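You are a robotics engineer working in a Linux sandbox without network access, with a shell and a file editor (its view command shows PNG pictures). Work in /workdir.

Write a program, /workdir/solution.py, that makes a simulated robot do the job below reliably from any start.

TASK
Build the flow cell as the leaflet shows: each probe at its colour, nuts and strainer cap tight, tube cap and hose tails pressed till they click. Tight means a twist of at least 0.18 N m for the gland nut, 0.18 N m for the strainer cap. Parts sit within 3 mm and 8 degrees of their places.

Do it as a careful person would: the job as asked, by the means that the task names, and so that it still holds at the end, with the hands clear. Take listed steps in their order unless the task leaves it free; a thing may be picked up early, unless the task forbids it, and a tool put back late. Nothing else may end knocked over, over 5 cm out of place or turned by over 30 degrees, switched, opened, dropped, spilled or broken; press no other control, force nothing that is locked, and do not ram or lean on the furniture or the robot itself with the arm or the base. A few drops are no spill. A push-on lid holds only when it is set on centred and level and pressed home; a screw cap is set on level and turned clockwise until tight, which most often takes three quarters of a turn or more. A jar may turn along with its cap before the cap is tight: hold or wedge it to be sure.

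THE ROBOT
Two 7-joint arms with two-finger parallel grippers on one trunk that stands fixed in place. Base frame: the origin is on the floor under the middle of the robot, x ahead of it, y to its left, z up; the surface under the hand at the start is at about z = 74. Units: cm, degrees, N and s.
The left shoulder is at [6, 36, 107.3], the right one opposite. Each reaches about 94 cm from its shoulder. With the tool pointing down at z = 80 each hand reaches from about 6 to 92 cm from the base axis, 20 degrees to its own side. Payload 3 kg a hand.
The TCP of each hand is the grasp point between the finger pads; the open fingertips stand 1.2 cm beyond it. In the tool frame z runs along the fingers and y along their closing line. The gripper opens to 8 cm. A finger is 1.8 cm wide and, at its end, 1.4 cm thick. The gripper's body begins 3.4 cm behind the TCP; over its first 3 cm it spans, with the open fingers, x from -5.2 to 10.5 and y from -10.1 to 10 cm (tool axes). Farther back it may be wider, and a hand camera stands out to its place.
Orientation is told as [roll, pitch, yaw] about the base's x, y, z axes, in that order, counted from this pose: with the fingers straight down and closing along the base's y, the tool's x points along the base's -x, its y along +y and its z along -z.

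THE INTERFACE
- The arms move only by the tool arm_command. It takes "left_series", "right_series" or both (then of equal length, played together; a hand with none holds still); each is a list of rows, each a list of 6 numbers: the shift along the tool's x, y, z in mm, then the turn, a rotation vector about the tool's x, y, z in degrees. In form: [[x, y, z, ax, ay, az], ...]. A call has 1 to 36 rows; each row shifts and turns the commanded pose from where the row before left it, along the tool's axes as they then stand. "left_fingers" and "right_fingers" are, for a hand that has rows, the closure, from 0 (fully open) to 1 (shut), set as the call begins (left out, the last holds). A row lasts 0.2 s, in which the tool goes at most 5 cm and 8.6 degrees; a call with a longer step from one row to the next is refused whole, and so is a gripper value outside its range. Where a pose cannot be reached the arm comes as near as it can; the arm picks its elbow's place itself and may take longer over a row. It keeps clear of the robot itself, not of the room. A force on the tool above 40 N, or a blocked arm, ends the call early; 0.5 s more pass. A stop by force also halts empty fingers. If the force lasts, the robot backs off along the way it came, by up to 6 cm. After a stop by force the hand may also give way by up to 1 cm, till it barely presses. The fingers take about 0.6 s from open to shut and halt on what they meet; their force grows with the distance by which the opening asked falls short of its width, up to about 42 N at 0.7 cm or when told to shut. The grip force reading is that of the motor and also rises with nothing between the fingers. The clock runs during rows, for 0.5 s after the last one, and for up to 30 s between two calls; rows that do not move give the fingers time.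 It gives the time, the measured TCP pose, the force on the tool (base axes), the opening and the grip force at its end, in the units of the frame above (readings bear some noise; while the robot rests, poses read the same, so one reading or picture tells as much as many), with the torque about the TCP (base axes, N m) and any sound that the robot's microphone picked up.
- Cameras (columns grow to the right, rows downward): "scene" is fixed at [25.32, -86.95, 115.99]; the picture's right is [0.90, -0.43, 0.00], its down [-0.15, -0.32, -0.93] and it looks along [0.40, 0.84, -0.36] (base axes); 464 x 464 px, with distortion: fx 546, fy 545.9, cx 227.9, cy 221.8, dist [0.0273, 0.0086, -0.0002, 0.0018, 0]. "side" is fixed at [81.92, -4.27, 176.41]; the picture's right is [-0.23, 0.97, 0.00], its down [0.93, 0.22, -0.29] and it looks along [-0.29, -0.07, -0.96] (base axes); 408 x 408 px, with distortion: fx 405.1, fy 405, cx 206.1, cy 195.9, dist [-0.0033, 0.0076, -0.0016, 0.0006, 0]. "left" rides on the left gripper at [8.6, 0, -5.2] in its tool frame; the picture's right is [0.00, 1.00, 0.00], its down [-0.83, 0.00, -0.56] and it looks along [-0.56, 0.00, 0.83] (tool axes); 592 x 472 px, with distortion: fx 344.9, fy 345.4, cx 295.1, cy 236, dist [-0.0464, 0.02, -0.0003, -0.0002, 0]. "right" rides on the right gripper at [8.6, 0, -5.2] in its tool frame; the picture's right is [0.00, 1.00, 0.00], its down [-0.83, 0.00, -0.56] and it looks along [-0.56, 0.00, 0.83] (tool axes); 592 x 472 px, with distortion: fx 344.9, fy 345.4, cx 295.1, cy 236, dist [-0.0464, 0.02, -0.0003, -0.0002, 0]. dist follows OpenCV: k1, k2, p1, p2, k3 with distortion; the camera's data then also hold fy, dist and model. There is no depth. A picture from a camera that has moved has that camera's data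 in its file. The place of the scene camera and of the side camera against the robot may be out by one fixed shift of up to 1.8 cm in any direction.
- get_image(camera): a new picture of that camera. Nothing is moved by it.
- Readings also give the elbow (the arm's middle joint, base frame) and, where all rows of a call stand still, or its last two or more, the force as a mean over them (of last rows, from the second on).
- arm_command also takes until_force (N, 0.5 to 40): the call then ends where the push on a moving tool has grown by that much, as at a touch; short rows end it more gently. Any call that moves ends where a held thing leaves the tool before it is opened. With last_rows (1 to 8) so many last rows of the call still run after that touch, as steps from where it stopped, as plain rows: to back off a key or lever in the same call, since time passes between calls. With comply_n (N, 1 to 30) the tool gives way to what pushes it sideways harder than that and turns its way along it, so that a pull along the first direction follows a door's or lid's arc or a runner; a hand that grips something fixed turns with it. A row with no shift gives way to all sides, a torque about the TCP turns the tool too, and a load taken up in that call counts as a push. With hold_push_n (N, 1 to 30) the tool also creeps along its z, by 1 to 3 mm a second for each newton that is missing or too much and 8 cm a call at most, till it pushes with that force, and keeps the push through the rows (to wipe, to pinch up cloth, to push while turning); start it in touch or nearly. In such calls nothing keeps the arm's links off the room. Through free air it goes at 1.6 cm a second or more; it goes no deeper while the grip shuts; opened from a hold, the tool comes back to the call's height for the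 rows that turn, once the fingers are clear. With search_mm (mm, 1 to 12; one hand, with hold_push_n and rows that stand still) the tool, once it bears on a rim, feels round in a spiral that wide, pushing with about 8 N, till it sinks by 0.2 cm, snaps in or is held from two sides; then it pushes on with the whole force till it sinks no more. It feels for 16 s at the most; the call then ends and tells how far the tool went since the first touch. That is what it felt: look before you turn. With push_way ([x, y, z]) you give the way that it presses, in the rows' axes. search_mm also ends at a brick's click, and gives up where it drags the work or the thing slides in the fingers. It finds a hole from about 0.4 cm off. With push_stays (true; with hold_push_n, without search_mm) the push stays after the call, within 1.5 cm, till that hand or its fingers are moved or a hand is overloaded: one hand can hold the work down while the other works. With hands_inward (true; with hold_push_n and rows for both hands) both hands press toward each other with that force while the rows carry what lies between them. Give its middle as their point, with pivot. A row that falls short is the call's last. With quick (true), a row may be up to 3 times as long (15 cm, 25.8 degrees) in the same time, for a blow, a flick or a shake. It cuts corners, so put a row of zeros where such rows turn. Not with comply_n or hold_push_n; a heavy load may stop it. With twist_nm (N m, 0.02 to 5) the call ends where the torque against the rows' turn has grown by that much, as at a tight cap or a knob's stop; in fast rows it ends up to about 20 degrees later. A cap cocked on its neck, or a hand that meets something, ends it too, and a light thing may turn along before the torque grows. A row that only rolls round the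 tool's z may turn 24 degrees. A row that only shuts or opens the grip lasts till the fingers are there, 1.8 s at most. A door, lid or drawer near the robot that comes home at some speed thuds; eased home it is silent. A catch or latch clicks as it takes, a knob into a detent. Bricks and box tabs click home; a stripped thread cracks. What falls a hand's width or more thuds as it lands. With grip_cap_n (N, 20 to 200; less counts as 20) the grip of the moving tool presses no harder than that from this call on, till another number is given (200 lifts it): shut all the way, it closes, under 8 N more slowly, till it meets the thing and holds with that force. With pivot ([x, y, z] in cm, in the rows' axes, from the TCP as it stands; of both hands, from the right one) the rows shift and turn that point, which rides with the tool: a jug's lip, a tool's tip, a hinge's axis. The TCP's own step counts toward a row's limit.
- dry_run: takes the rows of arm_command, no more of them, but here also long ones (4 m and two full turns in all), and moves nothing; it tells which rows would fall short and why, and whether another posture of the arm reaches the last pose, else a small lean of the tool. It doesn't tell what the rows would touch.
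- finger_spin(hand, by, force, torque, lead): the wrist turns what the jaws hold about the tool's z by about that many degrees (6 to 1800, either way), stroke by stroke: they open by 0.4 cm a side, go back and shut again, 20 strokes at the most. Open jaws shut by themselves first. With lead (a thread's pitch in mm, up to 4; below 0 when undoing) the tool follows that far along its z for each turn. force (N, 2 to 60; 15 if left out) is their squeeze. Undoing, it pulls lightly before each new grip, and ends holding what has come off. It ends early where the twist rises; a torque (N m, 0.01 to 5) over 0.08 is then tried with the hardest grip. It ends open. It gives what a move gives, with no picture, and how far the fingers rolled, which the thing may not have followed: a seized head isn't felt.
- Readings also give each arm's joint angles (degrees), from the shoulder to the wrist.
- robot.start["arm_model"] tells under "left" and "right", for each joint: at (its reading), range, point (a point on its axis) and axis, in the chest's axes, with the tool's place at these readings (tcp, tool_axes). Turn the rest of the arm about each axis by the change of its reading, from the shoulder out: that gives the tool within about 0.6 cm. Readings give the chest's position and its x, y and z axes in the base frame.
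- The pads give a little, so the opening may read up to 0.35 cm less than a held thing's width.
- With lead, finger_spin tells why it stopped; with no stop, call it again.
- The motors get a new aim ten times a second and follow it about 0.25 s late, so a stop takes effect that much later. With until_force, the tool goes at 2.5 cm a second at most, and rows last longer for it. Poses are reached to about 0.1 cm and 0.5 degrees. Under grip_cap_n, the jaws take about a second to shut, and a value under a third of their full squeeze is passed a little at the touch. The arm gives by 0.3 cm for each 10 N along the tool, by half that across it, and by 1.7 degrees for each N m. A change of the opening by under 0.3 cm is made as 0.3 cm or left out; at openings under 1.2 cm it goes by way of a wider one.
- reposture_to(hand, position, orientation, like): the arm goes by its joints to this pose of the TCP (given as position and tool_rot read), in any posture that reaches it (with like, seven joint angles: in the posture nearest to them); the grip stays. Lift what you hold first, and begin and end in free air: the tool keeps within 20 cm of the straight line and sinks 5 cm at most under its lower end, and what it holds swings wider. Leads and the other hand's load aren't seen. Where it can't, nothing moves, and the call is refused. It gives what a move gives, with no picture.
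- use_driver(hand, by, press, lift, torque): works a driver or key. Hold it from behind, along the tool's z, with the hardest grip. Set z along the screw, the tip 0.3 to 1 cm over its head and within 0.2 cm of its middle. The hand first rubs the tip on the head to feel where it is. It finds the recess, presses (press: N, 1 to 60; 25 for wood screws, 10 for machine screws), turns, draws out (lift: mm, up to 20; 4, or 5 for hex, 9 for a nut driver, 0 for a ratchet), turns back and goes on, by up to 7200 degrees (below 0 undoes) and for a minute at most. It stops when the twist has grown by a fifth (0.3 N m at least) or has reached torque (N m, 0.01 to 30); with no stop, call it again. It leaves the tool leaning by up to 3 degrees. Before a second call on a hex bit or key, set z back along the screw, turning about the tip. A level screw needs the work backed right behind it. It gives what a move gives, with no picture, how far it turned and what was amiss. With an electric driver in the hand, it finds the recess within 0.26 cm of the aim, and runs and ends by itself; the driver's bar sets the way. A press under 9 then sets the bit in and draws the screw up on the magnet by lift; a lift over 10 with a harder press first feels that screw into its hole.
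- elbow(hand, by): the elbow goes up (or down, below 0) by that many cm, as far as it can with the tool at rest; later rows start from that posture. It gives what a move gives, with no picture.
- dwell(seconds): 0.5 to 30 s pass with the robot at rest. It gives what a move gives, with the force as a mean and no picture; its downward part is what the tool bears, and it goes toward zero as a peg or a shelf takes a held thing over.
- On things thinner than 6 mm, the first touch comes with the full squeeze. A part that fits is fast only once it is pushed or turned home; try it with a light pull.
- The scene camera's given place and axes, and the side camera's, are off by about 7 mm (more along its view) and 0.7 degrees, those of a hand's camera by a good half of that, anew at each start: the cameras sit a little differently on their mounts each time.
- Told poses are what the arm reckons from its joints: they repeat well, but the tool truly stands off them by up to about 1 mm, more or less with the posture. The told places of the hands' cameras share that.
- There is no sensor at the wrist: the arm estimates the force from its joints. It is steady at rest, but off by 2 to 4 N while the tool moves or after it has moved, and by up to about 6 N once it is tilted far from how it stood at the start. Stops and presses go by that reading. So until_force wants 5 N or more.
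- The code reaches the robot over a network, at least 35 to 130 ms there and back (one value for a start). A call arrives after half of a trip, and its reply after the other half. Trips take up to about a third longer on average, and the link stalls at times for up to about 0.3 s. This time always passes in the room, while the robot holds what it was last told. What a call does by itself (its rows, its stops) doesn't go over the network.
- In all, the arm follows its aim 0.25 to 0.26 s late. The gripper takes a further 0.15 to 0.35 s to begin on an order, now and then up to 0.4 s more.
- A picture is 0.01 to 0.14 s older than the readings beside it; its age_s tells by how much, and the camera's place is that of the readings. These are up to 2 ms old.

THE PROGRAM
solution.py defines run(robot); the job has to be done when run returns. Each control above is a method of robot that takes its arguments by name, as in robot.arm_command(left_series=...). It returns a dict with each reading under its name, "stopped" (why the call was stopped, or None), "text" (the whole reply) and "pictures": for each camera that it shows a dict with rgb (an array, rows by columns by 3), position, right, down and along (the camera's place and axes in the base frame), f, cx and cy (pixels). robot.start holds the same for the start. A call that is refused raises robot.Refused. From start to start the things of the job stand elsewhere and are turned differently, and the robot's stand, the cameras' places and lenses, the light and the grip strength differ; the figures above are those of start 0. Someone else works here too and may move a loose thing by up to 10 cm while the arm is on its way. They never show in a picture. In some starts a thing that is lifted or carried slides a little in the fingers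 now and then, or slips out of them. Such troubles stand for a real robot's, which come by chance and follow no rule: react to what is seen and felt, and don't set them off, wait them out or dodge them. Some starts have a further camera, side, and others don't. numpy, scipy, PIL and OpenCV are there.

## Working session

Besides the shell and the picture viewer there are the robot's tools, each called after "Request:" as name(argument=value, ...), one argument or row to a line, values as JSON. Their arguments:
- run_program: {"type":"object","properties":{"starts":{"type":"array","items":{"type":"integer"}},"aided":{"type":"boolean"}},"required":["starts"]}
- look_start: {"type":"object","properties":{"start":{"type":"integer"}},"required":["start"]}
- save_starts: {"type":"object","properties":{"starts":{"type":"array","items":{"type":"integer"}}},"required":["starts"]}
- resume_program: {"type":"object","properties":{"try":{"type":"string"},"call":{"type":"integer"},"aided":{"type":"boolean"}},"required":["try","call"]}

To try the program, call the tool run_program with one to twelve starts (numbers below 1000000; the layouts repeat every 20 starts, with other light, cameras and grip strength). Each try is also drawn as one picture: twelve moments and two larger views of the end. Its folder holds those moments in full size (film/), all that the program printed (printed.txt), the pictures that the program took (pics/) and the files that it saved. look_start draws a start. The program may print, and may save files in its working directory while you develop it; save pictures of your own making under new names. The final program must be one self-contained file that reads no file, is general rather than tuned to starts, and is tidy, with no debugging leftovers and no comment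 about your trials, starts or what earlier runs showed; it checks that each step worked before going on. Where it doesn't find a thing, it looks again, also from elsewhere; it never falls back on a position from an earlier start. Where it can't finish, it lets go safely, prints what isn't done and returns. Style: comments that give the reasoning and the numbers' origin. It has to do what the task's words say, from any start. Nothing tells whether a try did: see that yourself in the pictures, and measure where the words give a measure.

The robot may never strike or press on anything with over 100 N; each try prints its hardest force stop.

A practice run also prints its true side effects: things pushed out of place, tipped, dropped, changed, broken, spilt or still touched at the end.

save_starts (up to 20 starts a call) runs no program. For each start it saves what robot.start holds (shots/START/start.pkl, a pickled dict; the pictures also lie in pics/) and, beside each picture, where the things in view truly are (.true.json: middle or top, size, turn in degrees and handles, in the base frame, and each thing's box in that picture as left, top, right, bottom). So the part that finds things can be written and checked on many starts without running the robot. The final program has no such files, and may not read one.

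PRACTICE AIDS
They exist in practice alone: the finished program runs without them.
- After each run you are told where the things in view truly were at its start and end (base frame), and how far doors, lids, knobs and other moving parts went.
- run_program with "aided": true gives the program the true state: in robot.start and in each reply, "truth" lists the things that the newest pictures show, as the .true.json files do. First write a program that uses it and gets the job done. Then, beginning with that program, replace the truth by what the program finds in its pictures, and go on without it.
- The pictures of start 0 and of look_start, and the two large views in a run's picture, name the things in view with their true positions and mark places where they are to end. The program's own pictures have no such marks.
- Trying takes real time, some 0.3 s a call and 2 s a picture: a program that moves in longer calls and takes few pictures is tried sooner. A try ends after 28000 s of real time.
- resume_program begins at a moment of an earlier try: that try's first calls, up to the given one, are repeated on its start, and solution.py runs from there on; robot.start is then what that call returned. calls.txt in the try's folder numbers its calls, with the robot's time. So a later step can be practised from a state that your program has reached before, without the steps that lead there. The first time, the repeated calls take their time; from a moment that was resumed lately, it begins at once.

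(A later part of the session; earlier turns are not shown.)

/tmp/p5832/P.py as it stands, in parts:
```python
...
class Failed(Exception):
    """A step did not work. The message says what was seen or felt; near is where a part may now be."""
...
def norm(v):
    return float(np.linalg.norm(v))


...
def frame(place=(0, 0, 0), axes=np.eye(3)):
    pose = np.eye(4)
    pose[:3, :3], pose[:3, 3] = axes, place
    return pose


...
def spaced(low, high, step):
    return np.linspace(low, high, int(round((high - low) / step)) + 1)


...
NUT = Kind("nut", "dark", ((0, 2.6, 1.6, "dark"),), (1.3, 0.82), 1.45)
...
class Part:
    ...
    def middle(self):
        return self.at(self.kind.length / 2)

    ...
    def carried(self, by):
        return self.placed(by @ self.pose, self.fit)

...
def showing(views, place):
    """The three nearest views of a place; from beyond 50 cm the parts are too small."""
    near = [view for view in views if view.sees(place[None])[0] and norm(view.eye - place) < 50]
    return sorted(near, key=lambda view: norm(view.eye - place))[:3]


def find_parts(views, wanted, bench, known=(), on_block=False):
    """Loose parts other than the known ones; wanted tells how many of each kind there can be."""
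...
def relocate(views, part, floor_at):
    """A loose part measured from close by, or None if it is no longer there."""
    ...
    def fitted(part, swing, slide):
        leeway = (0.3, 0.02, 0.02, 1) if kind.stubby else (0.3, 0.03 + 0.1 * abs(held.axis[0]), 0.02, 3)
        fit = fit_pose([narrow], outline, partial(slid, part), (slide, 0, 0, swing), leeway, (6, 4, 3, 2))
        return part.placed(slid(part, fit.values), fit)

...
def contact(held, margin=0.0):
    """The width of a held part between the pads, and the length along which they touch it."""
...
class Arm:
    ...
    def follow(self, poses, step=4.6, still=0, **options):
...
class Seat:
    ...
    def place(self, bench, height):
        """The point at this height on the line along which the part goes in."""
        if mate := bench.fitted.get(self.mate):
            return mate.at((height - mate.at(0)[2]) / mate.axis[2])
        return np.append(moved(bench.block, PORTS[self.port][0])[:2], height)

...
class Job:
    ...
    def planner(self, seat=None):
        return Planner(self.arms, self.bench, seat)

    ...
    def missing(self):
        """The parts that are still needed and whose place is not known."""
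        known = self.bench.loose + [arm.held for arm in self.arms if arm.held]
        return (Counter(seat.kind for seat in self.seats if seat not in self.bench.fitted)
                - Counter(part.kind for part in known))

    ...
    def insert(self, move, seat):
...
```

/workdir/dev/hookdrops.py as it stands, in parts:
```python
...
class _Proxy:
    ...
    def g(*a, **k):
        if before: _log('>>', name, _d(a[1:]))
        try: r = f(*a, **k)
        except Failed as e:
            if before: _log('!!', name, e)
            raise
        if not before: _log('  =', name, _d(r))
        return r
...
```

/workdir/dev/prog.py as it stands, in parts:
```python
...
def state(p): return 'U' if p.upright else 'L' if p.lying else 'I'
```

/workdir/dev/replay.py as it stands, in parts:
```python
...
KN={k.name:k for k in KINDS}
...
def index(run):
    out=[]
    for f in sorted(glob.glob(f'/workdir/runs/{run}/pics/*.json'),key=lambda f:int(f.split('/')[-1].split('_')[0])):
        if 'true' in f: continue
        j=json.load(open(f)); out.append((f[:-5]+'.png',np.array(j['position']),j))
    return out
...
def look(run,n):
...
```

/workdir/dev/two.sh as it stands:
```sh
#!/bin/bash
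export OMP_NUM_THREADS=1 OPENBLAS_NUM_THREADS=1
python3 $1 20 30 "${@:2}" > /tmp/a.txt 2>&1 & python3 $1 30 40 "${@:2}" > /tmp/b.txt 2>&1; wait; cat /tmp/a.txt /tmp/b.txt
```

```bash
cd /workdir; cat dev/t56.py; echo -----; cat dev/t51.py; echo ----; cat dev/ed.py; cat dev/build.sh; ls; ls runs 2>/dev/null | head -50; df -h /workdir | tail -1
```

```text
from replay import *
import re
ims=[];L=[]
for R,n in [('017_start168',k) for k in (531,589,615,627,639,651,665,677,690,702,715,728)]+[('016_start129',k) for k in (705,716,743,753)]:
    l=[l for l in open(f'/workdir/runs/{R}/log.txt') if l.split()[0]==str(n) and '= find_parts <' in l][0]
    m=re.search(r"<([a-z ]+) \[([^\]]*)\] ax\[([^\]]*)\] sh([\d.]+)>",l); p=Part(KN[m[1]],along(np.array(m[2].split(),float),np.array(m[3].split(),float)))
    ns=sorted(int(f[-7:-3]) for f in glob.glob(f'/workdir/runs/{R}/look*.pk')); i=ns.index(n)
    vs=showing([look(R,k) for k in ns[i-2:i+1]],p.middle); print(n,m[0],len(vs))
    v=vs[0] if vs else look(R,n)
    ims.append(crop(v,p.middle,70,2.5,[(p.outline,p.pose)])); L.append(f'{n} {m[4]} v{len(vs)}')
sheet(ims,'t56',4,L)
-----
from replay import *
st=load('data/20/start.pk')
for R,n,kind in (('141',731,TAIL),('140',160,SEAL),('124',185,PROBES['red'])):
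    v=look('016_start'+R,n); b=v.bench; arms=[Arm(None,h,dict(st)) for h in SIDE]
    part=min((p for p in b.loose if p.kind is kind),key=lambda p:norm(p.middle-{'141':(76.2,-4.1,75),'140':(52,-13.7,76),'124':(82.8,-13.6,75)}[R]))
    seat=[s for s in v.seats if s.kind is kind][-1]; pl=Planner(arms,b,seat); t0=time.time()
    m=pl.fetching([part],arms); print(R,part.middle,'fetch',m.cost,m.arm and (m.arm.name,yaw_and_lean(m.tool),endwise(m.held)),'%.1fs'%(time.time()-t0))
    t0=time.time(); print('  blockers',[p.kind.name for p in pl.blockers([part])] if not m.arm else '-','%.1fs'%(time.time()-t0))
    t0=time.time(); m=pl.dragging(part); print('  drag',m.cost,m.arm and (m.arm.name,m.tool[:3,3],yaw_and_lean(m.tool),m.part.middle-part.middle),'%.1fs'%(time.time()-t0))
    if m.arm:
        b2=replace(b,loose=[q for q in b.loose if q is not part]+[m.part]); m=Planner(arms,b2,seat).fetching([m.part],arms); print('  then',m.cost,m.arm and yaw_and_lean(m.tool))
        for k in range(3):
            if m.arm: break
            part=b2.loose[-1]; t0=time.time(); m=Planner(arms,b2,seat).dragging(part); print('  drag',m.cost,m.arm and (m.arm.name,m.tool[:3,3],yaw_and_lean(m.tool),m.part.middle-part.middle),'%.1fs'%(time.time()-t0))
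            if not m.arm: break
            b2=replace(b2,loose=b2.loose[:-1]+[m.part]); m=Planner(arms,b2,seat).fetching([m.part],arms); print('  then',m.cost,m.arm and yaw_and_lean(m.tool))
----
def sub(f,a,b):
    f='/workdir/src/'+[x for x in __import__('os').listdir('/workdir/src') if x.startswith(str(f))][0]
    s=open(f).read(); assert s.count(a)==1,(f,s.count(a),a); open(f,'w').write(s.replace(a,b))
#!/bin/bash
cd /workdir; cat src/*.py > solution.py; [ -n "$1" ] && cat dev/$1.py >> solution.py; python3 -m py_compile solution.py && wc -l solution.py
__pycache__
data
dev
pics
runs
shots
solution.py
src
src_014
src_015
src_016
src_017
start0
v
002_start0
003_start2
004_start1
004_start3
004_start5
004_start7
005_start4
006_start11
006_start17
006_start2
007_start41
007_start42
007_start43
007_start44
007_start46
007_start47
007_start48
007_start49
007_start50
007_start55
008_start20
008_start21
008_start22
008_start23
008_start24
008_start25
008_start26
008_start27
008_start28
008_start29
008_start41
008_start44
009_start30
009_start31
009_start32
009_start33
009_start34
009_start35
009_start36
009_start37
009_start38
009_start39
010_start56
010_start57
010_start58
010_start59
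010_start60
010_start61
011_start62
011_start63
/dev/vda        252G  5.7G   76G   7% /
```

```bash
cd /workdir; python3 dev/t55.py | awk '{print}' | cut -c1-100 | head -150; cat dev/replay.py; cat dev/prog.py
```

```text
('blue probe', 0.54, True, np.True_, '168', 179, np.float64(83.1), 94, 89)
('blue probe', 0.81, True, np.False_, '140', 258, np.float64(0.1), 94, 93)
('float', 0.87, False, np.True_, '165', 851, np.float64(0.9), 90, 0)
('hose tail', 0.54, True, np.True_, '152', 643, np.float64(37.2), 90, 0)
('hose tail', 0.54, True, np.True_, '152', 653, np.float64(37.2), 90, 0)
('hose tail', 0.57, True, np.True_, '152', 627, np.float64(37.2), 90, 0)
('hose tail', 0.67, False, np.True_, '162', 1035, np.float64(29.3), 0, 89)
('hose tail', 0.75, False, np.True_, '165', 999, np.float64(2.0), 96, 97)
('hose tail', 0.76, False, np.True_, '165', 984, np.float64(2.0), 96, 97)
('hose tail', 0.78, False, np.True_, '124', 817, np.float64(46.6), 0, 89)
('hose tail', 0.78, False, np.True_, '146', 507, np.float64(14.4), 0, 91)
('hose tail', 0.8, False, np.True_, '124', 869, np.float64(29.8), 0, 89)
('hose tail', 0.8, False, np.True_, '162', 997, np.float64(42.8), 0, 86)
('hose tail', 0.8, False, np.True_, '177', 909, np.float64(37.2), 0, 92)
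('hose tail', 0.81, False, np.True_, '124', 835, np.float64(46.5), 0, 87)
('hose tail', 0.82, False, np.True_, '141', 671, np.float64(24.4), 87, 92)
('hose tail', 0.83, False, np.True_, '171', 627, np.float64(12.0), 90, 93)
('hose tail', 0.83, False, np.True_, '171', 639, np.float64(9.3), 90, 88)
('hose tail', 0.86, False, np.True_, '177', 897, np.float64(37.2), 0, 89)
('nut', 0.42, False, np.True_, '168', 677, np.float64(10.5), 0, 0)
('nut', 0.42, True, np.True_, '168', 589, np.float64(10.3), 0, 88)
('nut', 0.48, False, np.True_, '168', 702, np.float64(17.9), 0, 89)
('nut', 0.48, True, np.True_, '168', 728, np.float64(12.0), 0, 90)
('nut', 0.51, False, np.True_, '168', 651, np.float64(19.5), 0, 180)
('nut', 0.52, False, np.False_, '177', 497, np.float64(0.3), 90, 91)
('nut', 0.52, False, np.False_, '177', 546, np.float64(0.1), 90, 95)
('nut', 0.52, False, np.False_, '177', 558, np.float64(0.1), 90, 85)
('nut', 0.59, False, np.True_, '168', 531, np.float64(21.7), 35, 88)
('nut', 0.59, False, np.True_, '168', 615, np.float64(21.1), 0, 59)
('nut', 0.64, False, np.True_, '168', 627, np.float64(19.2), 0, 0)
('nut', 0.67, False, np.True_, '168', 665, np.float64(28.1), 0, 90)
('nut', 0.69, False, np.True_, '168', 639, np.float64(21.9), 0, 89)
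('nut', 0.7, False, np.True_, '168', 715, np.float64(26.7), 0, 91)
('nut', 0.73, True, np.False_, '168', 601, np.float64(0.2), 0, 0)
('nut', 0.8, False, np.True_, '168', 690, np.float64(22.2), 0, 91)
('red probe', 0.44, False, np.False_, '171', 218, np.float64(0.1), 94, 92)
('red probe', 0.45, False, np.False_, '141', 179, np.float64(0.2), 94, 83)
('red probe', 0.56, True, np.False_, '163', 509, np.float64(0.2), 0, 0)
('red probe', 0.59, True, np.False_, '163', 542, np.float64(0.2), 0, 0)
('red probe', 0.62, True, np.False_, '163', 476, np.float64(0.1), 0, 0)
('red probe', 0.62, True, np.False_, '163', 569, np.float64(0.1), 0, 0)
('red probe', 0.88, False, np.True_, '179', 267, np.float64(3.9), 94, 84)
('screen', 0.42, True, np.True_, '125', 406, np.float64(1.2), 56, 87)
('screen', 0.42, True, np.True_, '127', 331, np.float64(2.9), 0, 88)
('screen', 0.42, True, np.True_, '168', 766, np.float64(31.1), 90, 85)
('screen', 0.43, False, np.True_, '127', 361, np.float64(38.7), 0, 95)
('screen', 0.43, True, np.True_, '127', 325, np.float64(9.7), 0, 81)
('screen', 0.43, True, np.True_, '129', 372, np.float64(24.2), 90, 95)
('screen', 0.43, True, np.True_, '129', 400, np.float64(18.9), 90, 91)
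('screen', 0.43, True, np.True_, '168', 778, np.float64(30.0), 90, 0)
('screen', 0.43, True, np.True_, '168', 794, np.float64(35.4), 90, 83)
('screen', 0.44, True, np.True_, '125', 400, np.float64(9.2), 56, 88)
('screen', 0.44, True, np.True_, '125', 432, np.float64(4.9), 56, 91)
('screen', 0.45, False, np.True_, '129', 337, np.float64(39.2), 90, 90)
('screen', 0.45, False, np.True_, '129', 350, np.float64(48.8), 90, 0)
('screen', 0.45, True, np.True_, '125', 376, np.float64(4.8), 56, 91)
('screen', 0.45, True, np.True_, '168', 806, np.float64(28.4), 90, 0)
('screen', 0.46, False, np.False_, '141', 390, np.float64(0.4), 99, 89)
('screen', 0.46, True, np.True_, '125', 419, np.float64(1.0), 56, 83)
('screen', 0.46, True, np.True_, '129', 360, np.float64(36.1), 90, 93)
('screen', 0.47, False, np.True_, '127', 373, np.float64(27.3), 0, 85)
('screen', 0.49, False, np.False_, '129', 413, np.float64(0.4), 90, 95)
('screen', 0.49, False, np.False_, '162', 648, np.float64(0.1), 90, 92)
('screen', 0.49, False, np.True_, '129', 389, np.float64(36.0), 90, 0)
('screen', 0.5, False, np.False_, '168', 746, np.float64(0.2), 90, 88)
('screen', 0.51, False, np.True_, '129', 378, np.float64(7.2), 90, 0)
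('screen', 0.54, False, np.False_, '162', 666, np.float64(0.1), 90, 84)
('screen', 0.55, False, np.True_, '127', 343, np.float64(10.5), 0, 89)
('screen', 0.55, True, np.True_, '127', 444, np.float64(23.3), 0, 88)
('seal', 0.75, True, np.False_, '162', 211, np.float64(0.1), 90, 88)
('seal', 0.78, True, np.False_, '140', 148, np.float64(0.1), 0, 0)
('seal', 0.82, False, True, '168', 124, 99, 0, 0)
('seal', 0.83, True, np.False_, '162', 227, np.float64(0.2), 90, 92)
('seal', 0.86, False, True, '125', 108, 99, 0, 0)
('seal', 0.87, True, np.False_, '162', 133, np.float64(0.2), 0, 0)
('seal', 0.87, True, np.False_, '162', 244, np.float64(0.3), 90, 91)
('seal', 0.88, True, np.False_, '174', 128, np.float64(0.1), 0, 0)
('seal', 0.89, True, np.False_, '162', 256, np.float64(0.2), 90, 89)
('sight tube', 0.42, True, np.True_, '152', 549, np.float64(2.8), 0, 0)
('sight tube', 0.43, False, np.True_, '152', 537, np.float64(9.2), 0, 91)
('sight tube', 0.43, True, np.True_, '152', 594, np.float64(3.0), 0, 0)
('sight tube', 0.46, True, np.False_, '165', 587, np.float64(0.1), 91, 92)
('sight tube', 0.47, True, np.True_, '152', 517, np.float64(2.9), 0, 0)
('sight tube', 0.48, False, np.True_, '165', 537, np.float64(2.7), 77, 97)
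('sight tube', 0.48, True, np.True_, '129', 540, np.float64(2.9), 0, 0)
('sight tube', 0.49, True, np.True_, '129', 527, np.float64(2.9), 0, 0)
('sight tube', 0.49, True, np.True_, '129', 553, np.float64(2.9), 0, 0)
('sight tube', 0.51, False, np.False_, '165', 568, np.float64(0.2), 95, 94)
('sight tube', 0.53, False, np.False_, '162', 736, np.float64(0.1), 0, 0)
('sight tube', 0.53, False, np.True_, '152', 580, np.float64(3.2), 0, 0)
('sight tube', 0.57, False, np.True_, '129', 657, np.float64(3.7), 0, 0)
('strainer cap', 0.46, False, np.True_, '141', 446, np.float64(0.6), 151, 180)
('strainer cap', 0.48, False, np.True_, '152', 390, np.float64(0.7), 149, 180)
('strainer cap', 0.51, False, np.True_, '152', 377, np.float64(0.7), 149, 92)
('strainer cap', 0.63, False, np.True_, '141', 464, np.float64(0.3), 151, 90)
('strainer cap', 0.81, True, np.False_, '152', 431, np.float64(0.2), 0, 0)
('tube cap', 0.48, False, np.True_, '129', 753, np.float64(35.7), 10, 89)
('tube cap', 0.48, False, np.True_, '129', 766, np.float64(47.8), 10, 89)
('tube cap', 0.5, False, np.True_, '129', 727, np.float64(28.8), 10, 88)
('tube cap', 0.52, True, np.True_, '129', 778, np.float64(24.8), 10, 88)
('tube cap', 0.55, False, np.True_, '129', 705, np.float64(29.5), 10, 0)
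('tube cap', 0.63, False, np.True_, '129', 743, np.float64(9.3), 10, 180)
('tube cap', 0.69, False, np.True_, '129', 716, np.float64(17.7), 10, 0)
('tube cap', 0.75, True, np.True_, '129', 790, np.float64(1.3), 10, 180)
('yellow probe', 0.54, True, np.True_, '168', 299, np.float64(84.4), 94, 92)
('yellow probe', 0.61, True, np.False_, '163', 339, np.float64(0.1), 0, 0)
('yellow probe', 0.62, True, np.False_, '163', 312, np.float64(0.1), 0, 0)
('yellow probe', 0.65, True, np.False_, '163', 426, np.float64(0.1), 0, 0)
('yellow probe', 0.66, True, np.False_, '163', 393, np.float64(0.1), 0, 0)
('yellow probe', 0.67, True, np.False_, '163', 372, np.float64(0.2), 0, 0)
('yellow probe', 0.8, False, np.True_, '140', 119, np.float64(9.4), 0, 84)
266
from prog import *
import json,glob,functools
from PIL import Image
KN={k.name:k for k in KINDS}
@functools.lru_cache(None)
def index(run):
    out=[]
    for f in sorted(glob.glob(f'/workdir/runs/{run}/pics/*.json'),key=lambda f:int(f.split('/')[-1].split('_')[0])):
        if 'true' in f: continue
        j=json.load(open(f)); out.append((f[:-5]+'.png',np.array(j['position']),j))
    return out
def pp(t): return None if t is None else Part(KN[t[0]],t[1],None,t[2])
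def look(run,n):
    d=load(f'/workdir/runs/{run}/look{n:04d}.pk'); pic=dict(d['pic'])
    ns=sorted(int(f[-7:-3]) for f in glob.glob(f'/workdir/runs/{run}/look*.pk'))
    I=[e for e in index(run) if not e[0].split('/')[-1].startswith('000')]
    e=I[ns.index(n)] if len(I)==len(ns) else min(I,key=lambda e:norm(e[1]-pic['position']))
    assert norm(e[1]-pic['position'])<.03
    pic['rgb']=np.array(Image.open(e[0]).convert('RGB'))
    v=View(pic,d['mount'],d['gap'],d['offset']); v.truth=d['truth']; v.hand=d['hand']; v.held=pp(d['held']); v.file=e[0]
    seats=leaflet_steps(['blue','yellow','red']); v.seats=seats
    v.bench=Bench(d['block'],d['leaflet'],d['trays'],[pp(t) for t in d['loose']],{seats[k]:pp(t) for k,t in d['fitted'].items()})
    return v
def crop(v,point,half=70,scale=3,items=(),gain=1.2):
    im=draw(v,items,scale,gain,mask=False); c=(v.project(np.array([point]))[0]*scale).astype(int); h=int(half*scale)
    im=cv2.copyMakeBorder(im,h,h,h,h,cv2.BORDER_CONSTANT); c=np.clip(c,0,np.array(im.shape[1::-1])-2*h)
    return im[c[1]:c[1]+2*h,c[0]:c[0]+2*h].copy()
def sheet(ims,name,cols=4,labels=None):
    ims=[i.copy() for i in ims]
    for k,i in enumerate(ims):
        if labels: cv2.putText(i,str(labels[k]),(5,18),0,.55,(0,255,255),2)
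    ims+=[0*ims[0]]*(-len(ims)%cols)
    cv2.imwrite(f'/workdir/v/{name}.png',np.vstack([np.hstack(ims[k:k+cols]) for k in range(0,len(ims),cols)]))
"""loads src/*.py into one module P"""
import glob,types,sys,pickle,time,numpy as np,cv2
sys.path.insert(0,'/workdir/dev')
from mont import mont
src=''.join(open(f).read() for f in sorted(glob.glob('/workdir/src/*.py')))
import os; os.makedirs(f'/tmp/p{os.getpid()}',exist_ok=True); open(f'/tmp/p{os.getpid()}/P.py','w').write(src); sys.path.insert(0,f'/tmp/p{os.getpid()}'); sys.dont_write_bytecode=True
import P
from P import *
np.set_printoptions(precision=2,suppress=True,linewidth=190)
def load(f): return pickle.load(open(f,'rb'))
def start(s): return load(f'/workdir/data/{s}/start.pk')
def view(f,mount=TOLD_MOUNT):
    d=load(f); h='left' if 'left' in f.split('/')[-1] else 'right' if 'right' in f.split('/')[-1] else None
    if h is None: h=min(('left','right'),key=lambda h:norm(np.array(d['last'][h+'_position'])-d['pic']['position']))
    v=View(d['pic'],mount,d['last'][h+'_finger_gap']); v.truth=d.get('truth'); v.hand=h; return v
def draw(v,items,scale=1.5,gain=1.2,mask=True):
    im=np.clip(v.rgb[:,:,::-1]*gain,0,255).astype(np.uint8)
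    if mask: im[v.free==0]=im[v.free==0]//2+np.uint8([40,0,0])
    im=cv2.resize(im,None,fx=scale,fy=scale,interpolation=cv2.INTER_CUBIC)
    for outline,pose,*c in items:
        ic=v.to_camera@pose
        for mark,pts,n in traced(outline,ic):
            for p in v.lens(moved(ic,pts)):
                if abs(p).max()<5000: cv2.circle(im,tuple((((p+.5)*scale-.5)*16).astype(int)),14,c[0] if c else (0,255,0),-1,cv2.LINE_AA,4)
    return im
NAMES={'probe seal':SEAL,'acidity probe':PROBES['blue'],'oxygen probe':PROBES['yellow'],'conductivity probe':PROBES['red'],'gland nut':NUT,'strainer screen':SCREEN,'strainer cap':CAP,'sight tube':TUBE,'meter float':FLOAT,'tube cap':LID,'hose tail':TAIL}
WANT={'left':{SEAL:3,NUT:3,**{k:1 for k in PROBES.values()}},'right':{SCREEN:1,CAP:1,TUBE:1,FLOAT:1,LID:1,TAIL:2}}
def bench_of(s):
    cal=load('/workdir/dev/cal.pkl'); T={**load('/workdir/dev/trays20.pkl'),**load('/workdir/dev/trays30.pkl')}
    return Bench(flat(*cal[s,'left'][1][:3]),flat(*T[s,'leftL']),{h:flat(*T[s,h]) for h in SIDE})
def state(p): return 'U' if p.upright else 'L' if p.lying else 'I'
```

```bash
cd /workdir; cat > dev/t57.py <<'E'
# grey finds in reviews: re-run find_parts and classify by truth
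from replay import *
import re
KEY={'nut':'nut','screen':'screen','tube cap':'tube cap','sight tube':'sight tube'}
cases=[]
for f in sorted(glob.glob('/workdir/runs/01[567]*/log.txt')):
    run=f.split('/')[3]
    for l in open(f):
        if '= find_parts <' not in l: continue
        n=int(l.split()[0])
        if n<35: continue
        for name in set(re.findall(r"<([a-z ]+) \[",l)):
            if name in KEY and (run,n,name) not in cases: cases.append((run,n,name))
for run,n,name in cases[(sys.argv[1]=='20')::2]:
    ns=sorted(int(g[-7:-3]) for g in glob.glob(f'/workdir/runs/{run}/look*.pk')); i=ns.index(n)
    vs=[look(run,k) for k in ns[i-2:i+1]]; b=vs[-1].bench; kind=KN[name]
    T=[t for v in vs for t in (v.truth or []) if KEY[name] in t['name'] and 'holder' not in t['name']]
    known=[p for p in b.loose if p.kind is not kind or (p.kind is NUT and p.upright and any(norm(p.middle-t['centre'])<.6 for t in T))]
    t0=time.time(); F=find_parts(vs,{kind:1},b,known); on=False
    if not F: F=find_parts(vs,{kind:1},b,known,True); on=True
    Tl=[t for t in T if not any(norm(p.middle-t['centre'])<.8 for p in list(known)+list(b.fitted.values()))]
    vis=[t for t in Tl if len(showing(vs,np.array(t['centre'])))>1]
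    s=f'{run[-3:]} {n} {name} truth:{vis[0]["centre"] if vis else None} '
    for p in F:
        d=min([norm(p.middle-t['centre']) for t in T],default=99)
        s+=f"{'TRUE' if d<.7 else 'FALSE' if vs[-1].truth else '?'} d{d:.1f} {state(p)} {p.middle.round(1)} sh{p.fit.share:.2f} seen{p.fit.seen:.0f} v{len(showing(vs,p.middle))} on{on}"
    print(s,'%.0fs'%(time.time()-t0),flush=True)
E
time dev/two.sh dev/t57.py | sort -k3,3 -k1,2n > /tmp/t57_before.txt; cat /tmp/t57_before.txt
```

```text
Still running in the background as job /tmp/bash_jobs.1000/23cd1f9451b3 (pid 6009).
```

```bash
cd /workdir; cat > /tmp/e20.py <<'E'
import sys; sys.path.insert(0,'dev'); from ed import sub
# 1 duplicates
sub(40,'''    def skin(self, *args):
        points = self.kind.skin(*args)''','''    def coincides(self, other):
        """Two parts cannot be this close, so they are two sightings of one thing."""
        return norm(self.middle - other.middle) < 0.7 * (self.kind.radius + other.kind.radius)

    def skin(self, *args):
        points = self.kind.skin(*args)''')
sub(40,'''            if all(norm(part.middle - other.middle) > 0.7 * (kind.radius + other.kind.radius)
                   for other in (*known, *found, *kept)):
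''','''            if not any(map(part.coincides, (*known, *found, *kept))):
''')
sub(50,'''    def forget(self, part):''','''    def note(self, part):
        self.loose = [other for other in self.loose if not other.coincides(part)] + [part]

    def forget(self, part):''')
sub(80,'''        before, doubtful = self.bench.loose, []
        loose = self.bench.loose = []
        for part in before:
            near = showing(views, part.middle)
            again = relocate(near, part, self.bench.floor_at) if len(near) > 1 else part
            (loose if again else doubtful).append(again or part)
''','''        bench, doubtful = self.bench, []
        before, bench.loose = bench.loose, []
        for part in before:
            near = showing(views, part.middle)
            if again := relocate(near, part, bench.floor_at) if len(near) > 1 else part:
                bench.note(again)
            else:
                doubtful.append(part)
''')
sub(80,'''            loose += find_parts(views, self.missing(), self.bench, loose + lookalikes, on_block)
''','''            bench.loose += find_parts(views, self.missing(), bench, bench.loose + lookalikes, on_block)
''')
sub(80,'''            if self.missing()[part.kind]:
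                loose.append(part)
''','''            if self.missing()[part.kind] and not any(map(part.coincides, bench.loose)):
                bench.note(part)
''')
sub(80,'''        bench.loose.append(part)
        move = self.planner(seat).fetching''','''        bench.note(part)
        move = self.planner(seat).fetching''')
sub(80,'''            bench.loose.append(part)
            raise Failed(f"it stands''','''            bench.note(part)
            raise Failed(f"it stands''')
sub(80,'''        self.bench.loose.append(move.part)''','''        self.bench.note(move.part)''')
# 2 endwise contact
sub(60,'''        return held.kind.length, 2 * held.kind.drums[0][2]
''','''        radius = held.kind.drums[0][2]
        touched = float(np.clip(1.2 + radius - held.middle[2], 0, 2 * radius))
        return held.kind.length * (touched > 0), touched
''')
# 3 slide
sub(60,'''        if self.held and self.gap < self.held_gap - 0.45:
            name, self.held = self.held.kind.name, None
            raise Failed(f"the {name} slipped out of the {self.name} hand", near=self.aim[:3, 3])
        return stopped
''','''        if self.held and self.gap < self.held_gap - 0.45:
            raise self.slip()
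        return stopped

    def slip(self):
        """The fingers have shut further: the part is gone, or it has slid and hangs by a thinner place."""
        held, self.held = self.held, None
        self.follow([], still=4)
        if self.gap < 0.3:
            return Failed(f"the {held.kind.name} slipped out of the {self.name} hand", near=self.aim[:3, 3])
        lower = (held.carried(frame(-slide * self.aim[2, :3])) for slide in spaced(0, 4, 0.1))
        held = next((part for part in lower if 0 < contact(part)[0] < self.gap + 0.35), held)
        self.held, self.held_gap = replace(held, fit=None), self.gap
        return Failed(f"the {held.kind.name} slid in the {self.name} hand")
''')
E
python3 /tmp/e20.py; grep -n "loose.append\|\.loose =" src/*.py
```

```text
src/50_map.py:83:        self.loose = [other for other in self.loose if not other.coincides(part)] + [part]
src/80_job.py:106:        before, bench.loose = bench.loose, []
```

```bash
cat /tmp/t57_before.txt
```

```text
125 200 nut truth:[63.8, 21.3, 75.8] TRUE d0.2 U [63.8 21.1 75.8] sh0.79 seen321 v3 onFalse 2s
127 159 nut truth:[53.6, 38.7, 75.8] TRUE d0.2 U [53.5 38.6 76. ] sh0.89 seen321 v3 onFalse 3s
133 255 nut truth:None ? d99.0 I [71.4 53.5 76.1] sh0.71 seen366 v3 onFalse 8s
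152 266 nut truth:[55.9, 9.1, 75.5] TRUE d0.2 L [56.   9.2 75.6] sh0.69 seen325 v3 onFalse 11s
162 528 nut truth:[62.0, 16.8, 75.8] TRUE d0.2 U [62.1 16.8 75.9] sh0.82 seen321 v3 onFalse 4s
162 564 nut truth:[60.3, 21.3, 75.8] TRUE d0.2 U [60.5 21.3 75.9] sh0.82 seen321 v3 onFalse 3s
162 580 nut truth:[61.9, 16.7, 75.8] TRUE d0.2 U [62.  16.7 75.9] sh0.84 seen321 v3 onFalse 3s
162 614 nut truth:[61.8, 16.7, 75.8] TRUE d0.2 U [62.  16.7 75.9] sh0.86 seen322 v3 onFalse 3s
163 637 nut truth:[62.0, 18.4, 76.1] TRUE d0.1 L [62.  18.4 76.2] sh0.83 seen270 v3 onFalse 5s
165 306 nut truth:[61.5, 30.0, 75.8] TRUE d0.2 U [61.6 30.1 75.8] sh0.82 seen321 v3 onFalse 3s
165 344 nut truth:[61.1, 12.7, 75.3] TRUE d0.1 U [61.2 12.7 75.3] sh0.84 seen321 v3 onFalse 5s
165 359 nut truth:[61.1, 12.7, 75.3] TRUE d0.2 U [61.3 12.7 75.3] sh0.82 seen322 v3 onFalse 3s
168 432 nut truth:[59.8, 22.2, 75.8] TRUE d0.2 U [59.9 22.4 75.9] sh0.82 seen322 v3 onFalse 5s
168 450 nut truth:[64.0, 21.0, 75.8] TRUE d0.2 I [64.1 21.2 75.8] sh0.70 seen366 v3 onFalse 4s
168 486 nut truth:[59.9, 2.0, 76.7] TRUE d0.2 U [60.   2.2 76.8] sh0.67 seen322 v3 onFalse 3s
168 503 nut truth:[64.0, 21.0, 75.8] TRUE d0.2 U [60.   2.2 76.8] sh0.75 seen321 v3 onFalse 3s
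168 531 nut truth:[64.0, 21.0, 75.8] TRUE d0.3 I [64.  21.3 75.9] sh0.80 seen205 v2 onFalse 8s
168 589 nut truth:None FALSE d10.3 L [50.4 -8.  77.4] sh0.42 seen266 v3 onTrue 21s
168 601 nut truth:[60.1, -5.3, 82.3] TRUE d0.2 U [60.2 -5.2 82.2] sh0.73 seen215 v2 onTrue 19s
168 615 nut truth:[60.2, -5.2, 82.3] FALSE d21.1 L [39.6 -8.3 76.2] sh0.59 seen149 v3 onFalse 10s
168 627 nut truth:[60.2, -5.2, 82.3] FALSE d19.2 U [67.3 16.7 75.9] sh0.64 seen32 v0 onFalse 3s
168 639 nut truth:None FALSE d21.9 L [39.2 -0.4 75.7] sh0.69 seen36 v0 onFalse 8s
168 651 nut truth:None FALSE d19.5 I [67.3 16.9 75.8] sh0.51 seen56 v0 onFalse 3s
168 665 nut truth:None FALSE d28.1 L [37.1 10.  75.6] sh0.67 seen59 v1 onFalse 6s
168 677 nut truth:None FALSE d10.5 U [69.8 -9.4 75.3] sh0.42 seen107 v1 onFalse 3s
168 690 nut truth:[60.2, -5.2, 82.3] FALSE d22.2 L [39.2  0.5 75.8] sh0.80 seen29 v0 onFalse 12s
168 702 nut truth:[60.2, -5.2, 82.3] FALSE d17.9 L [67.8 15.3 76. ] sh0.48 seen82 v1 onFalse 4s
168 715 nut truth:None FALSE d26.7 L [39.2 10.5 75.6] sh0.70 seen43 v1 onFalse 5s
168 728 nut truth:None FALSE d12.0 L [ 50.2 -12.1  80.4] sh0.48 seen17 v0 onTrue 8s
171 299 nut truth:[53.0, 32.5, 75.8] TRUE d0.1 U [58.6 22.3 75.8] sh0.87 seen321 v3 onFalse 4s
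171 337 nut truth:[58.0, 17.1, 75.8] TRUE d0.2 U [57.9 17.  75.8] sh0.86 seen321 v3 onFalse 4s
171 352 nut truth:[58.0, 17.1, 75.8] TRUE d0.1 U [57.9 17.  75.9] sh0.88 seen322 v3 onFalse 5s
174 616 nut truth:[63.4, 31.3, 75.8] TRUE d0.1 U [63.3 31.4 75.7] sh0.83 seen321 v3 onFalse 4s
174 649 nut truth:[63.4, 31.3, 75.8] TRUE d0.1 U [63.4 31.4 75.8] sh0.84 seen321 v3 onFalse 3s
177 444 nut truth:[57.2, 12.7, 75.8] TRUE d0.1 U [57.2 12.7 75.8] sh0.90 seen321 v3 onFalse 3s
177 459 nut truth:[57.2, 12.8, 75.8] TRUE d0.1 U [57.3 12.7 75.9] sh0.89 seen321 v3 onFalse 5s
177 497 nut truth:[64.2, 7.2, 75.6] TRUE d0.3 L [64.2  7.1 75.9] sh0.52 seen285 v3 onFalse 5s
177 527 nut truth:[64.2, 7.2, 75.6] TRUE d0.1 L [64.2  7.1 75.6] sh0.61 seen242 v3 onFalse 6s
177 546 nut truth:[62.6, 4.4, 77.0] TRUE d0.1 L [62.7  4.4 77. ] sh0.52 seen248 v3 onFalse 5s
177 558 nut truth:[62.6, 4.4, 77.0] TRUE d0.1 L [62.6  4.4 77. ] sh0.52 seen265 v3 onFalse 4s
179 331 nut truth:[58.6, 39.0, 75.8] TRUE d0.1 U [58.7 39.  75.9] sh0.85 seen321 v3 onFalse 3s
124 463 screen truth:[61.2, -8.5, 76.3] TRUE d0.1 L [61.1 -8.6 76.4] sh0.60 seen103 v3 onFalse 5s
125 376 screen truth:[48.2, -13.0, 79.2] TRUE d0.2 L [ 48.3 -13.2  79.2] sh0.69 seen148 v3 onTrue 43s
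125 400 screen truth:[48.2, -13.0, 79.2] TRUE d0.7 L [ 48.5 -13.   78.6] sh0.52 seen125 v3 onTrue 34s
125 406 screen truth:[48.2, -13.0, 79.2] TRUE d0.2 L [ 48.2 -13.2  79.3] sh0.70 seen148 v3 onTrue 57s
125 419 screen truth:[48.2, -13.0, 79.2] FALSE d3.1 L [ 47.9 -13.8  76.2] sh0.46 seen106 v3 onTrue 38s
125 432 screen truth:[48.2, -13.0, 79.2] TRUE d0.3 L [ 48.3 -13.3  79.4] sh0.62 seen148 v3 onTrue 52s
127 325 screen truth:[71.5, 3.8, 78.5] FALSE d10.6 L [80.3  8.6 75. ] sh0.56 seen104 v3 onFalse 4s
127 331 screen truth:[71.5, 3.8, 78.5] FALSE d6.0 L [70.7  9.3 76.3] sh0.43 seen91 v3 onTrue 53s
127 343 screen truth:[71.5, 3.8, 78.5] FALSE d32.9 L [39.   6.9 74.8] sh0.50 seen45 v1 onFalse 3s
127 361 screen truth:[71.5, 3.8, 78.5] FALSE d15.6 L [56.5  8.1 79.3] sh0.42 seen113 v2 onTrue 53s
127 373 screen truth:None  8s
127 444 screen truth:None FALSE d5.7 L [70.7  9.  76.4] sh0.51 seen69 v2 onTrue 16s
129 337 screen truth:[64.9, -17.7, 75.4] TRUE d0.2 L [ 65.1 -17.8  75.4] sh0.48 seen124 v3 onFalse 5s
129 350 screen truth:None FALSE d48.8 U [68.1 31.  77.2] sh0.45 seen130 v3 onFalse 1s
129 360 screen truth:None FALSE d36.1 L [66.1 18.4 76.9] sh0.58 seen58 v2 onTrue 16s
129 372 screen truth:None  34s
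129 378 screen truth:[64.9, -17.7, 75.4] TRUE d0.3 L [ 65.2 -17.7  75.6] sh0.68 seen69 v3 onFalse 6s
129 389 screen truth:[64.9, -17.7, 75.4] TRUE d0.2 L [ 65.1 -17.7  75.3] sh0.54 seen126 v3 onFalse 5s
129 400 screen truth:None  23s
129 413 screen truth:None  53s
141 390 screen truth:[71.3, -16.0, 75.8] TRUE d0.2 L [ 71.3 -16.   75.6] sh0.47 seen109 v3 onFalse 2s
162 648 screen truth:[66.6, -32.4, 75.4] TRUE d0.1 L [ 66.6 -32.4  75.3] sh0.49 seen102 v3 onFalse 3s
162 666 screen truth:[64.2, -34.9, 75.4] TRUE d0.1 L [ 64.3 -34.9  75.4] sh0.54 seen125 v3 onFalse 3s
163 707 screen truth:[85.7, -0.6, 74.9] TRUE d0.1 L [85.8 -0.6 75. ] sh0.60 seen114 v3 onFalse 4s
165 414 screen truth:[66.5, -40.5, 77.2] TRUE d0.0 U [ 66.5 -40.5  77.2] sh0.71 seen169 v3 onFalse 1s
168 746 screen truth:[69.2, -21.0, 74.9] TRUE d0.2 L [ 69.3 -20.9  75. ] sh0.50 seen102 v3 onFalse 2s
168 766 screen truth:None FALSE d31.1 L [65.4  6.4 76.3] sh0.42 seen69 v3 onTrue 38s
168 778 screen truth:None FALSE d30.0 U [55.2 -7.1 81.2] sh0.43 seen118 v2 onTrue 35s
168 794 screen truth:None FALSE d35.4 L [48.5 -7.2 76.2] sh0.43 seen104 v3 onTrue 34s
168 806 screen truth:None FALSE d28.4 U [58.7 -5.1 82.5] sh0.45 seen86 v3 onTrue 36s
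168 829 screen truth:None TRUE d0.3 L [ 81.6 -20.1  75. ] sh0.61 seen132 v1 onFalse 3s
174 683 screen truth:[68.6, -42.8, 77.2] TRUE d0.1 U [ 68.6 -42.7  77.2] sh0.71 seen170 v3 onFalse 0s
179 403 screen truth:[62.1, -21.4, 77.2] TRUE d0.1 U [ 62.1 -21.5  77.2] sh0.73 seen169 v3 onFalse 0s
127 389 sight tube truth:[69.8, -24.0, 79.3] TRUE d0.1 U [ 69.7 -24.1  79.3] sh0.78 seen375 v3 onFalse 1s
129 527 sight tube truth:[65.0, 17.4, 80.6] TRUE d0.1 U [65.1 17.4 80.6] sh0.69 seen374 v3 onTrue 5s
129 540 sight tube truth:[65.0, 17.4, 80.6] FALSE d1.6 U [65.1 17.4 82.2] sh0.56 seen378 v3 onFalse 1s
129 553 sight tube truth:[65.0, 17.4, 80.6] TRUE d0.1 U [65.1 17.4 80.5] sh0.70 seen377 v3 onTrue 6s
129 657 sight tube truth:None FALSE d3.7 U [67.1 18.7 83.3] sh0.57 seen44 v0 onFalse 2s
146 390 sight tube truth:[73.2, -27.0, 79.3] TRUE d0.0 U [ 73.2 -27.   79.3] sh0.67 seen373 v3 onFalse 1s
152 517 sight tube truth:[68.0, -18.6, 80.6] FALSE d2.9 U [ 68.  -18.6  83.5] sh0.47 seen306 v2 onTrue 8s
152 537 sight tube truth:None FALSE d9.2 L [ 64.5 -25.4  75.5] sh0.43 seen59 v1 onFalse 0s
152 549 sight tube truth:[68.0, -18.6, 80.6] FALSE d2.8 U [ 68.  -18.6  83.4] sh0.42 seen282 v3 onTrue 14s
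152 580 sight tube truth:None FALSE d3.2 U [ 69.  -18.5  83.6] sh0.53 seen103 v1 onFalse 1s
152 594 sight tube truth:[68.0, -18.6, 80.6] FALSE d3.0 U [ 68.  -18.6  83.6] sh0.43 seen376 v3 onTrue 7s
162 736 sight tube truth:[68.4, -39.2, 79.3] TRUE d0.1 U [ 68.5 -39.2  79.3] sh0.53 seen374 v3 onFalse 2s
162 751 sight tube truth:[68.3, -39.2, 79.3] TRUE d0.2 U [ 68.5 -39.2  79.3] sh0.62 seen372 v3 onFalse 1s
165 537 sight tube truth:[67.2, -6.9, 76.0] FALSE d2.7 L [67.7 -4.2 76.4] sh0.48 seen371 v3 onFalse 7s
165 568 sight tube truth:[57.5, -26.1, 75.9] TRUE d0.2 L [ 57.6 -26.1  76.1] sh0.51 seen385 v3 onFalse 32s
165 587 sight tube truth:[59.6, -3.1, 79.4] TRUE d0.1 L [59.7 -3.1 79.4] sh0.46 seen384 v3 onTrue 67s
171 461 sight tube truth:[68.1, -37.0, 79.3] TRUE d0.1 U [ 68.  -37.1  79.3] sh0.75 seen371 v3 onFalse 1s
174 753 sight tube truth:[67.9, -38.9, 79.3] TRUE d0.2 U [ 67.8 -38.8  79.2] sh0.68 seen374 v3 onFalse 1s
177 706 sight tube truth:[70.7, -14.6, 75.0] TRUE d0.1 L [ 70.8 -14.6  75. ] sh0.82 seen385 v3 onFalse 1s
179 557 sight tube truth:[67.5, -22.3, 79.3] TRUE d0.0 U [ 67.5 -22.3  79.3] sh0.69 seen373 v3 onFalse 1s
122 430 tube cap truth:None ? d99.0 U [ 64.8 -47.6  75.3] sh0.92 seen176 v3 onFalse 1s
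124 718 tube cap truth:[66.4, -30.3, 75.2] TRUE d0.1 I [ 66.3 -30.2  75.3] sh0.86 seen275 v3 onFalse 6s
125 648 tube cap truth:[65.2, -5.1, 76.1] TRUE d0.2 U [65.2 -5.3 76.2] sh0.89 seen179 v3 onFalse 0s
129 705 tube cap truth:[65.2, 15.1, 79.4] FALSE d29.5 U [ 73.9 -12.8  74.8] sh0.55 seen22 v1 onFalse 5s
129 716 tube cap truth:None FALSE d17.7 U [48.8 20.  74.8] sh0.69 seen28 v0 onFalse 2s
129 727 tube cap truth:[65.2, 15.1, 79.4] FALSE d28.8 L [40.4  1.1 75.3] sh0.50 seen74 v1 onFalse 9s
129 743 tube cap truth:None FALSE d9.3 I [73.1 16.4 74.8] sh0.63 seen69 v1 onFalse 8s
129 753 tube cap truth:[65.2, 15.1, 79.4] FALSE d35.7 L [ 74.4 -19.1  75.3] sh0.48 seen90 v0 onFalse 4s
129 766 tube cap truth:None FALSE d47.8 L [ 52.4 -30.8  75.4] sh0.48 seen27 v0 onFalse 3s
129 778 tube cap truth:None FALSE d24.8 L [53.1 -6.4 76.8] sh0.52 seen100 v2 onTrue 13s
129 790 tube cap truth:None FALSE d22.6 L [52.9 -3.7 77.1] sh0.51 seen195 v3 onTrue 33s
162 835 tube cap truth:[60.8, -44.7, 75.2] TRUE d0.2 U [ 60.9 -44.6  75.3] sh0.84 seen178 v3 onFalse 1s
162 847 tube cap truth:[63.8, -45.7, 75.2] TRUE d0.2 U [ 64.  -45.7  75.3] sh0.84 seen179 v3 onFalse 0s
162 864 tube cap truth:[59.9, -42.1, 75.2] TRUE d0.2 I [ 60.1 -42.1  75.3] sh0.87 seen274 v3 onFalse 5s
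165 870 tube cap truth:[61.5, -24.8, 75.2] TRUE d0.1 I [ 61.6 -24.8  75.3] sh0.83 seen276 v3 onFalse 5s
165 929 tube cap truth:[59.9, 24.0, 75.2] TRUE d0.1 I [60.  24.  75.3] sh0.88 seen274 v3 onFalse 5s
171 563 tube cap truth:[61.7, -45.3, 75.2] TRUE d0.3 U [ 61.5 -45.4  75.4] sh0.85 seen179 v3 onFalse 0s
174 853 tube cap truth:[63.0, -43.0, 75.2] TRUE d0.2 U [ 62.9 -42.9  75.3] sh0.88 seen179 v3 onFalse 1s
```

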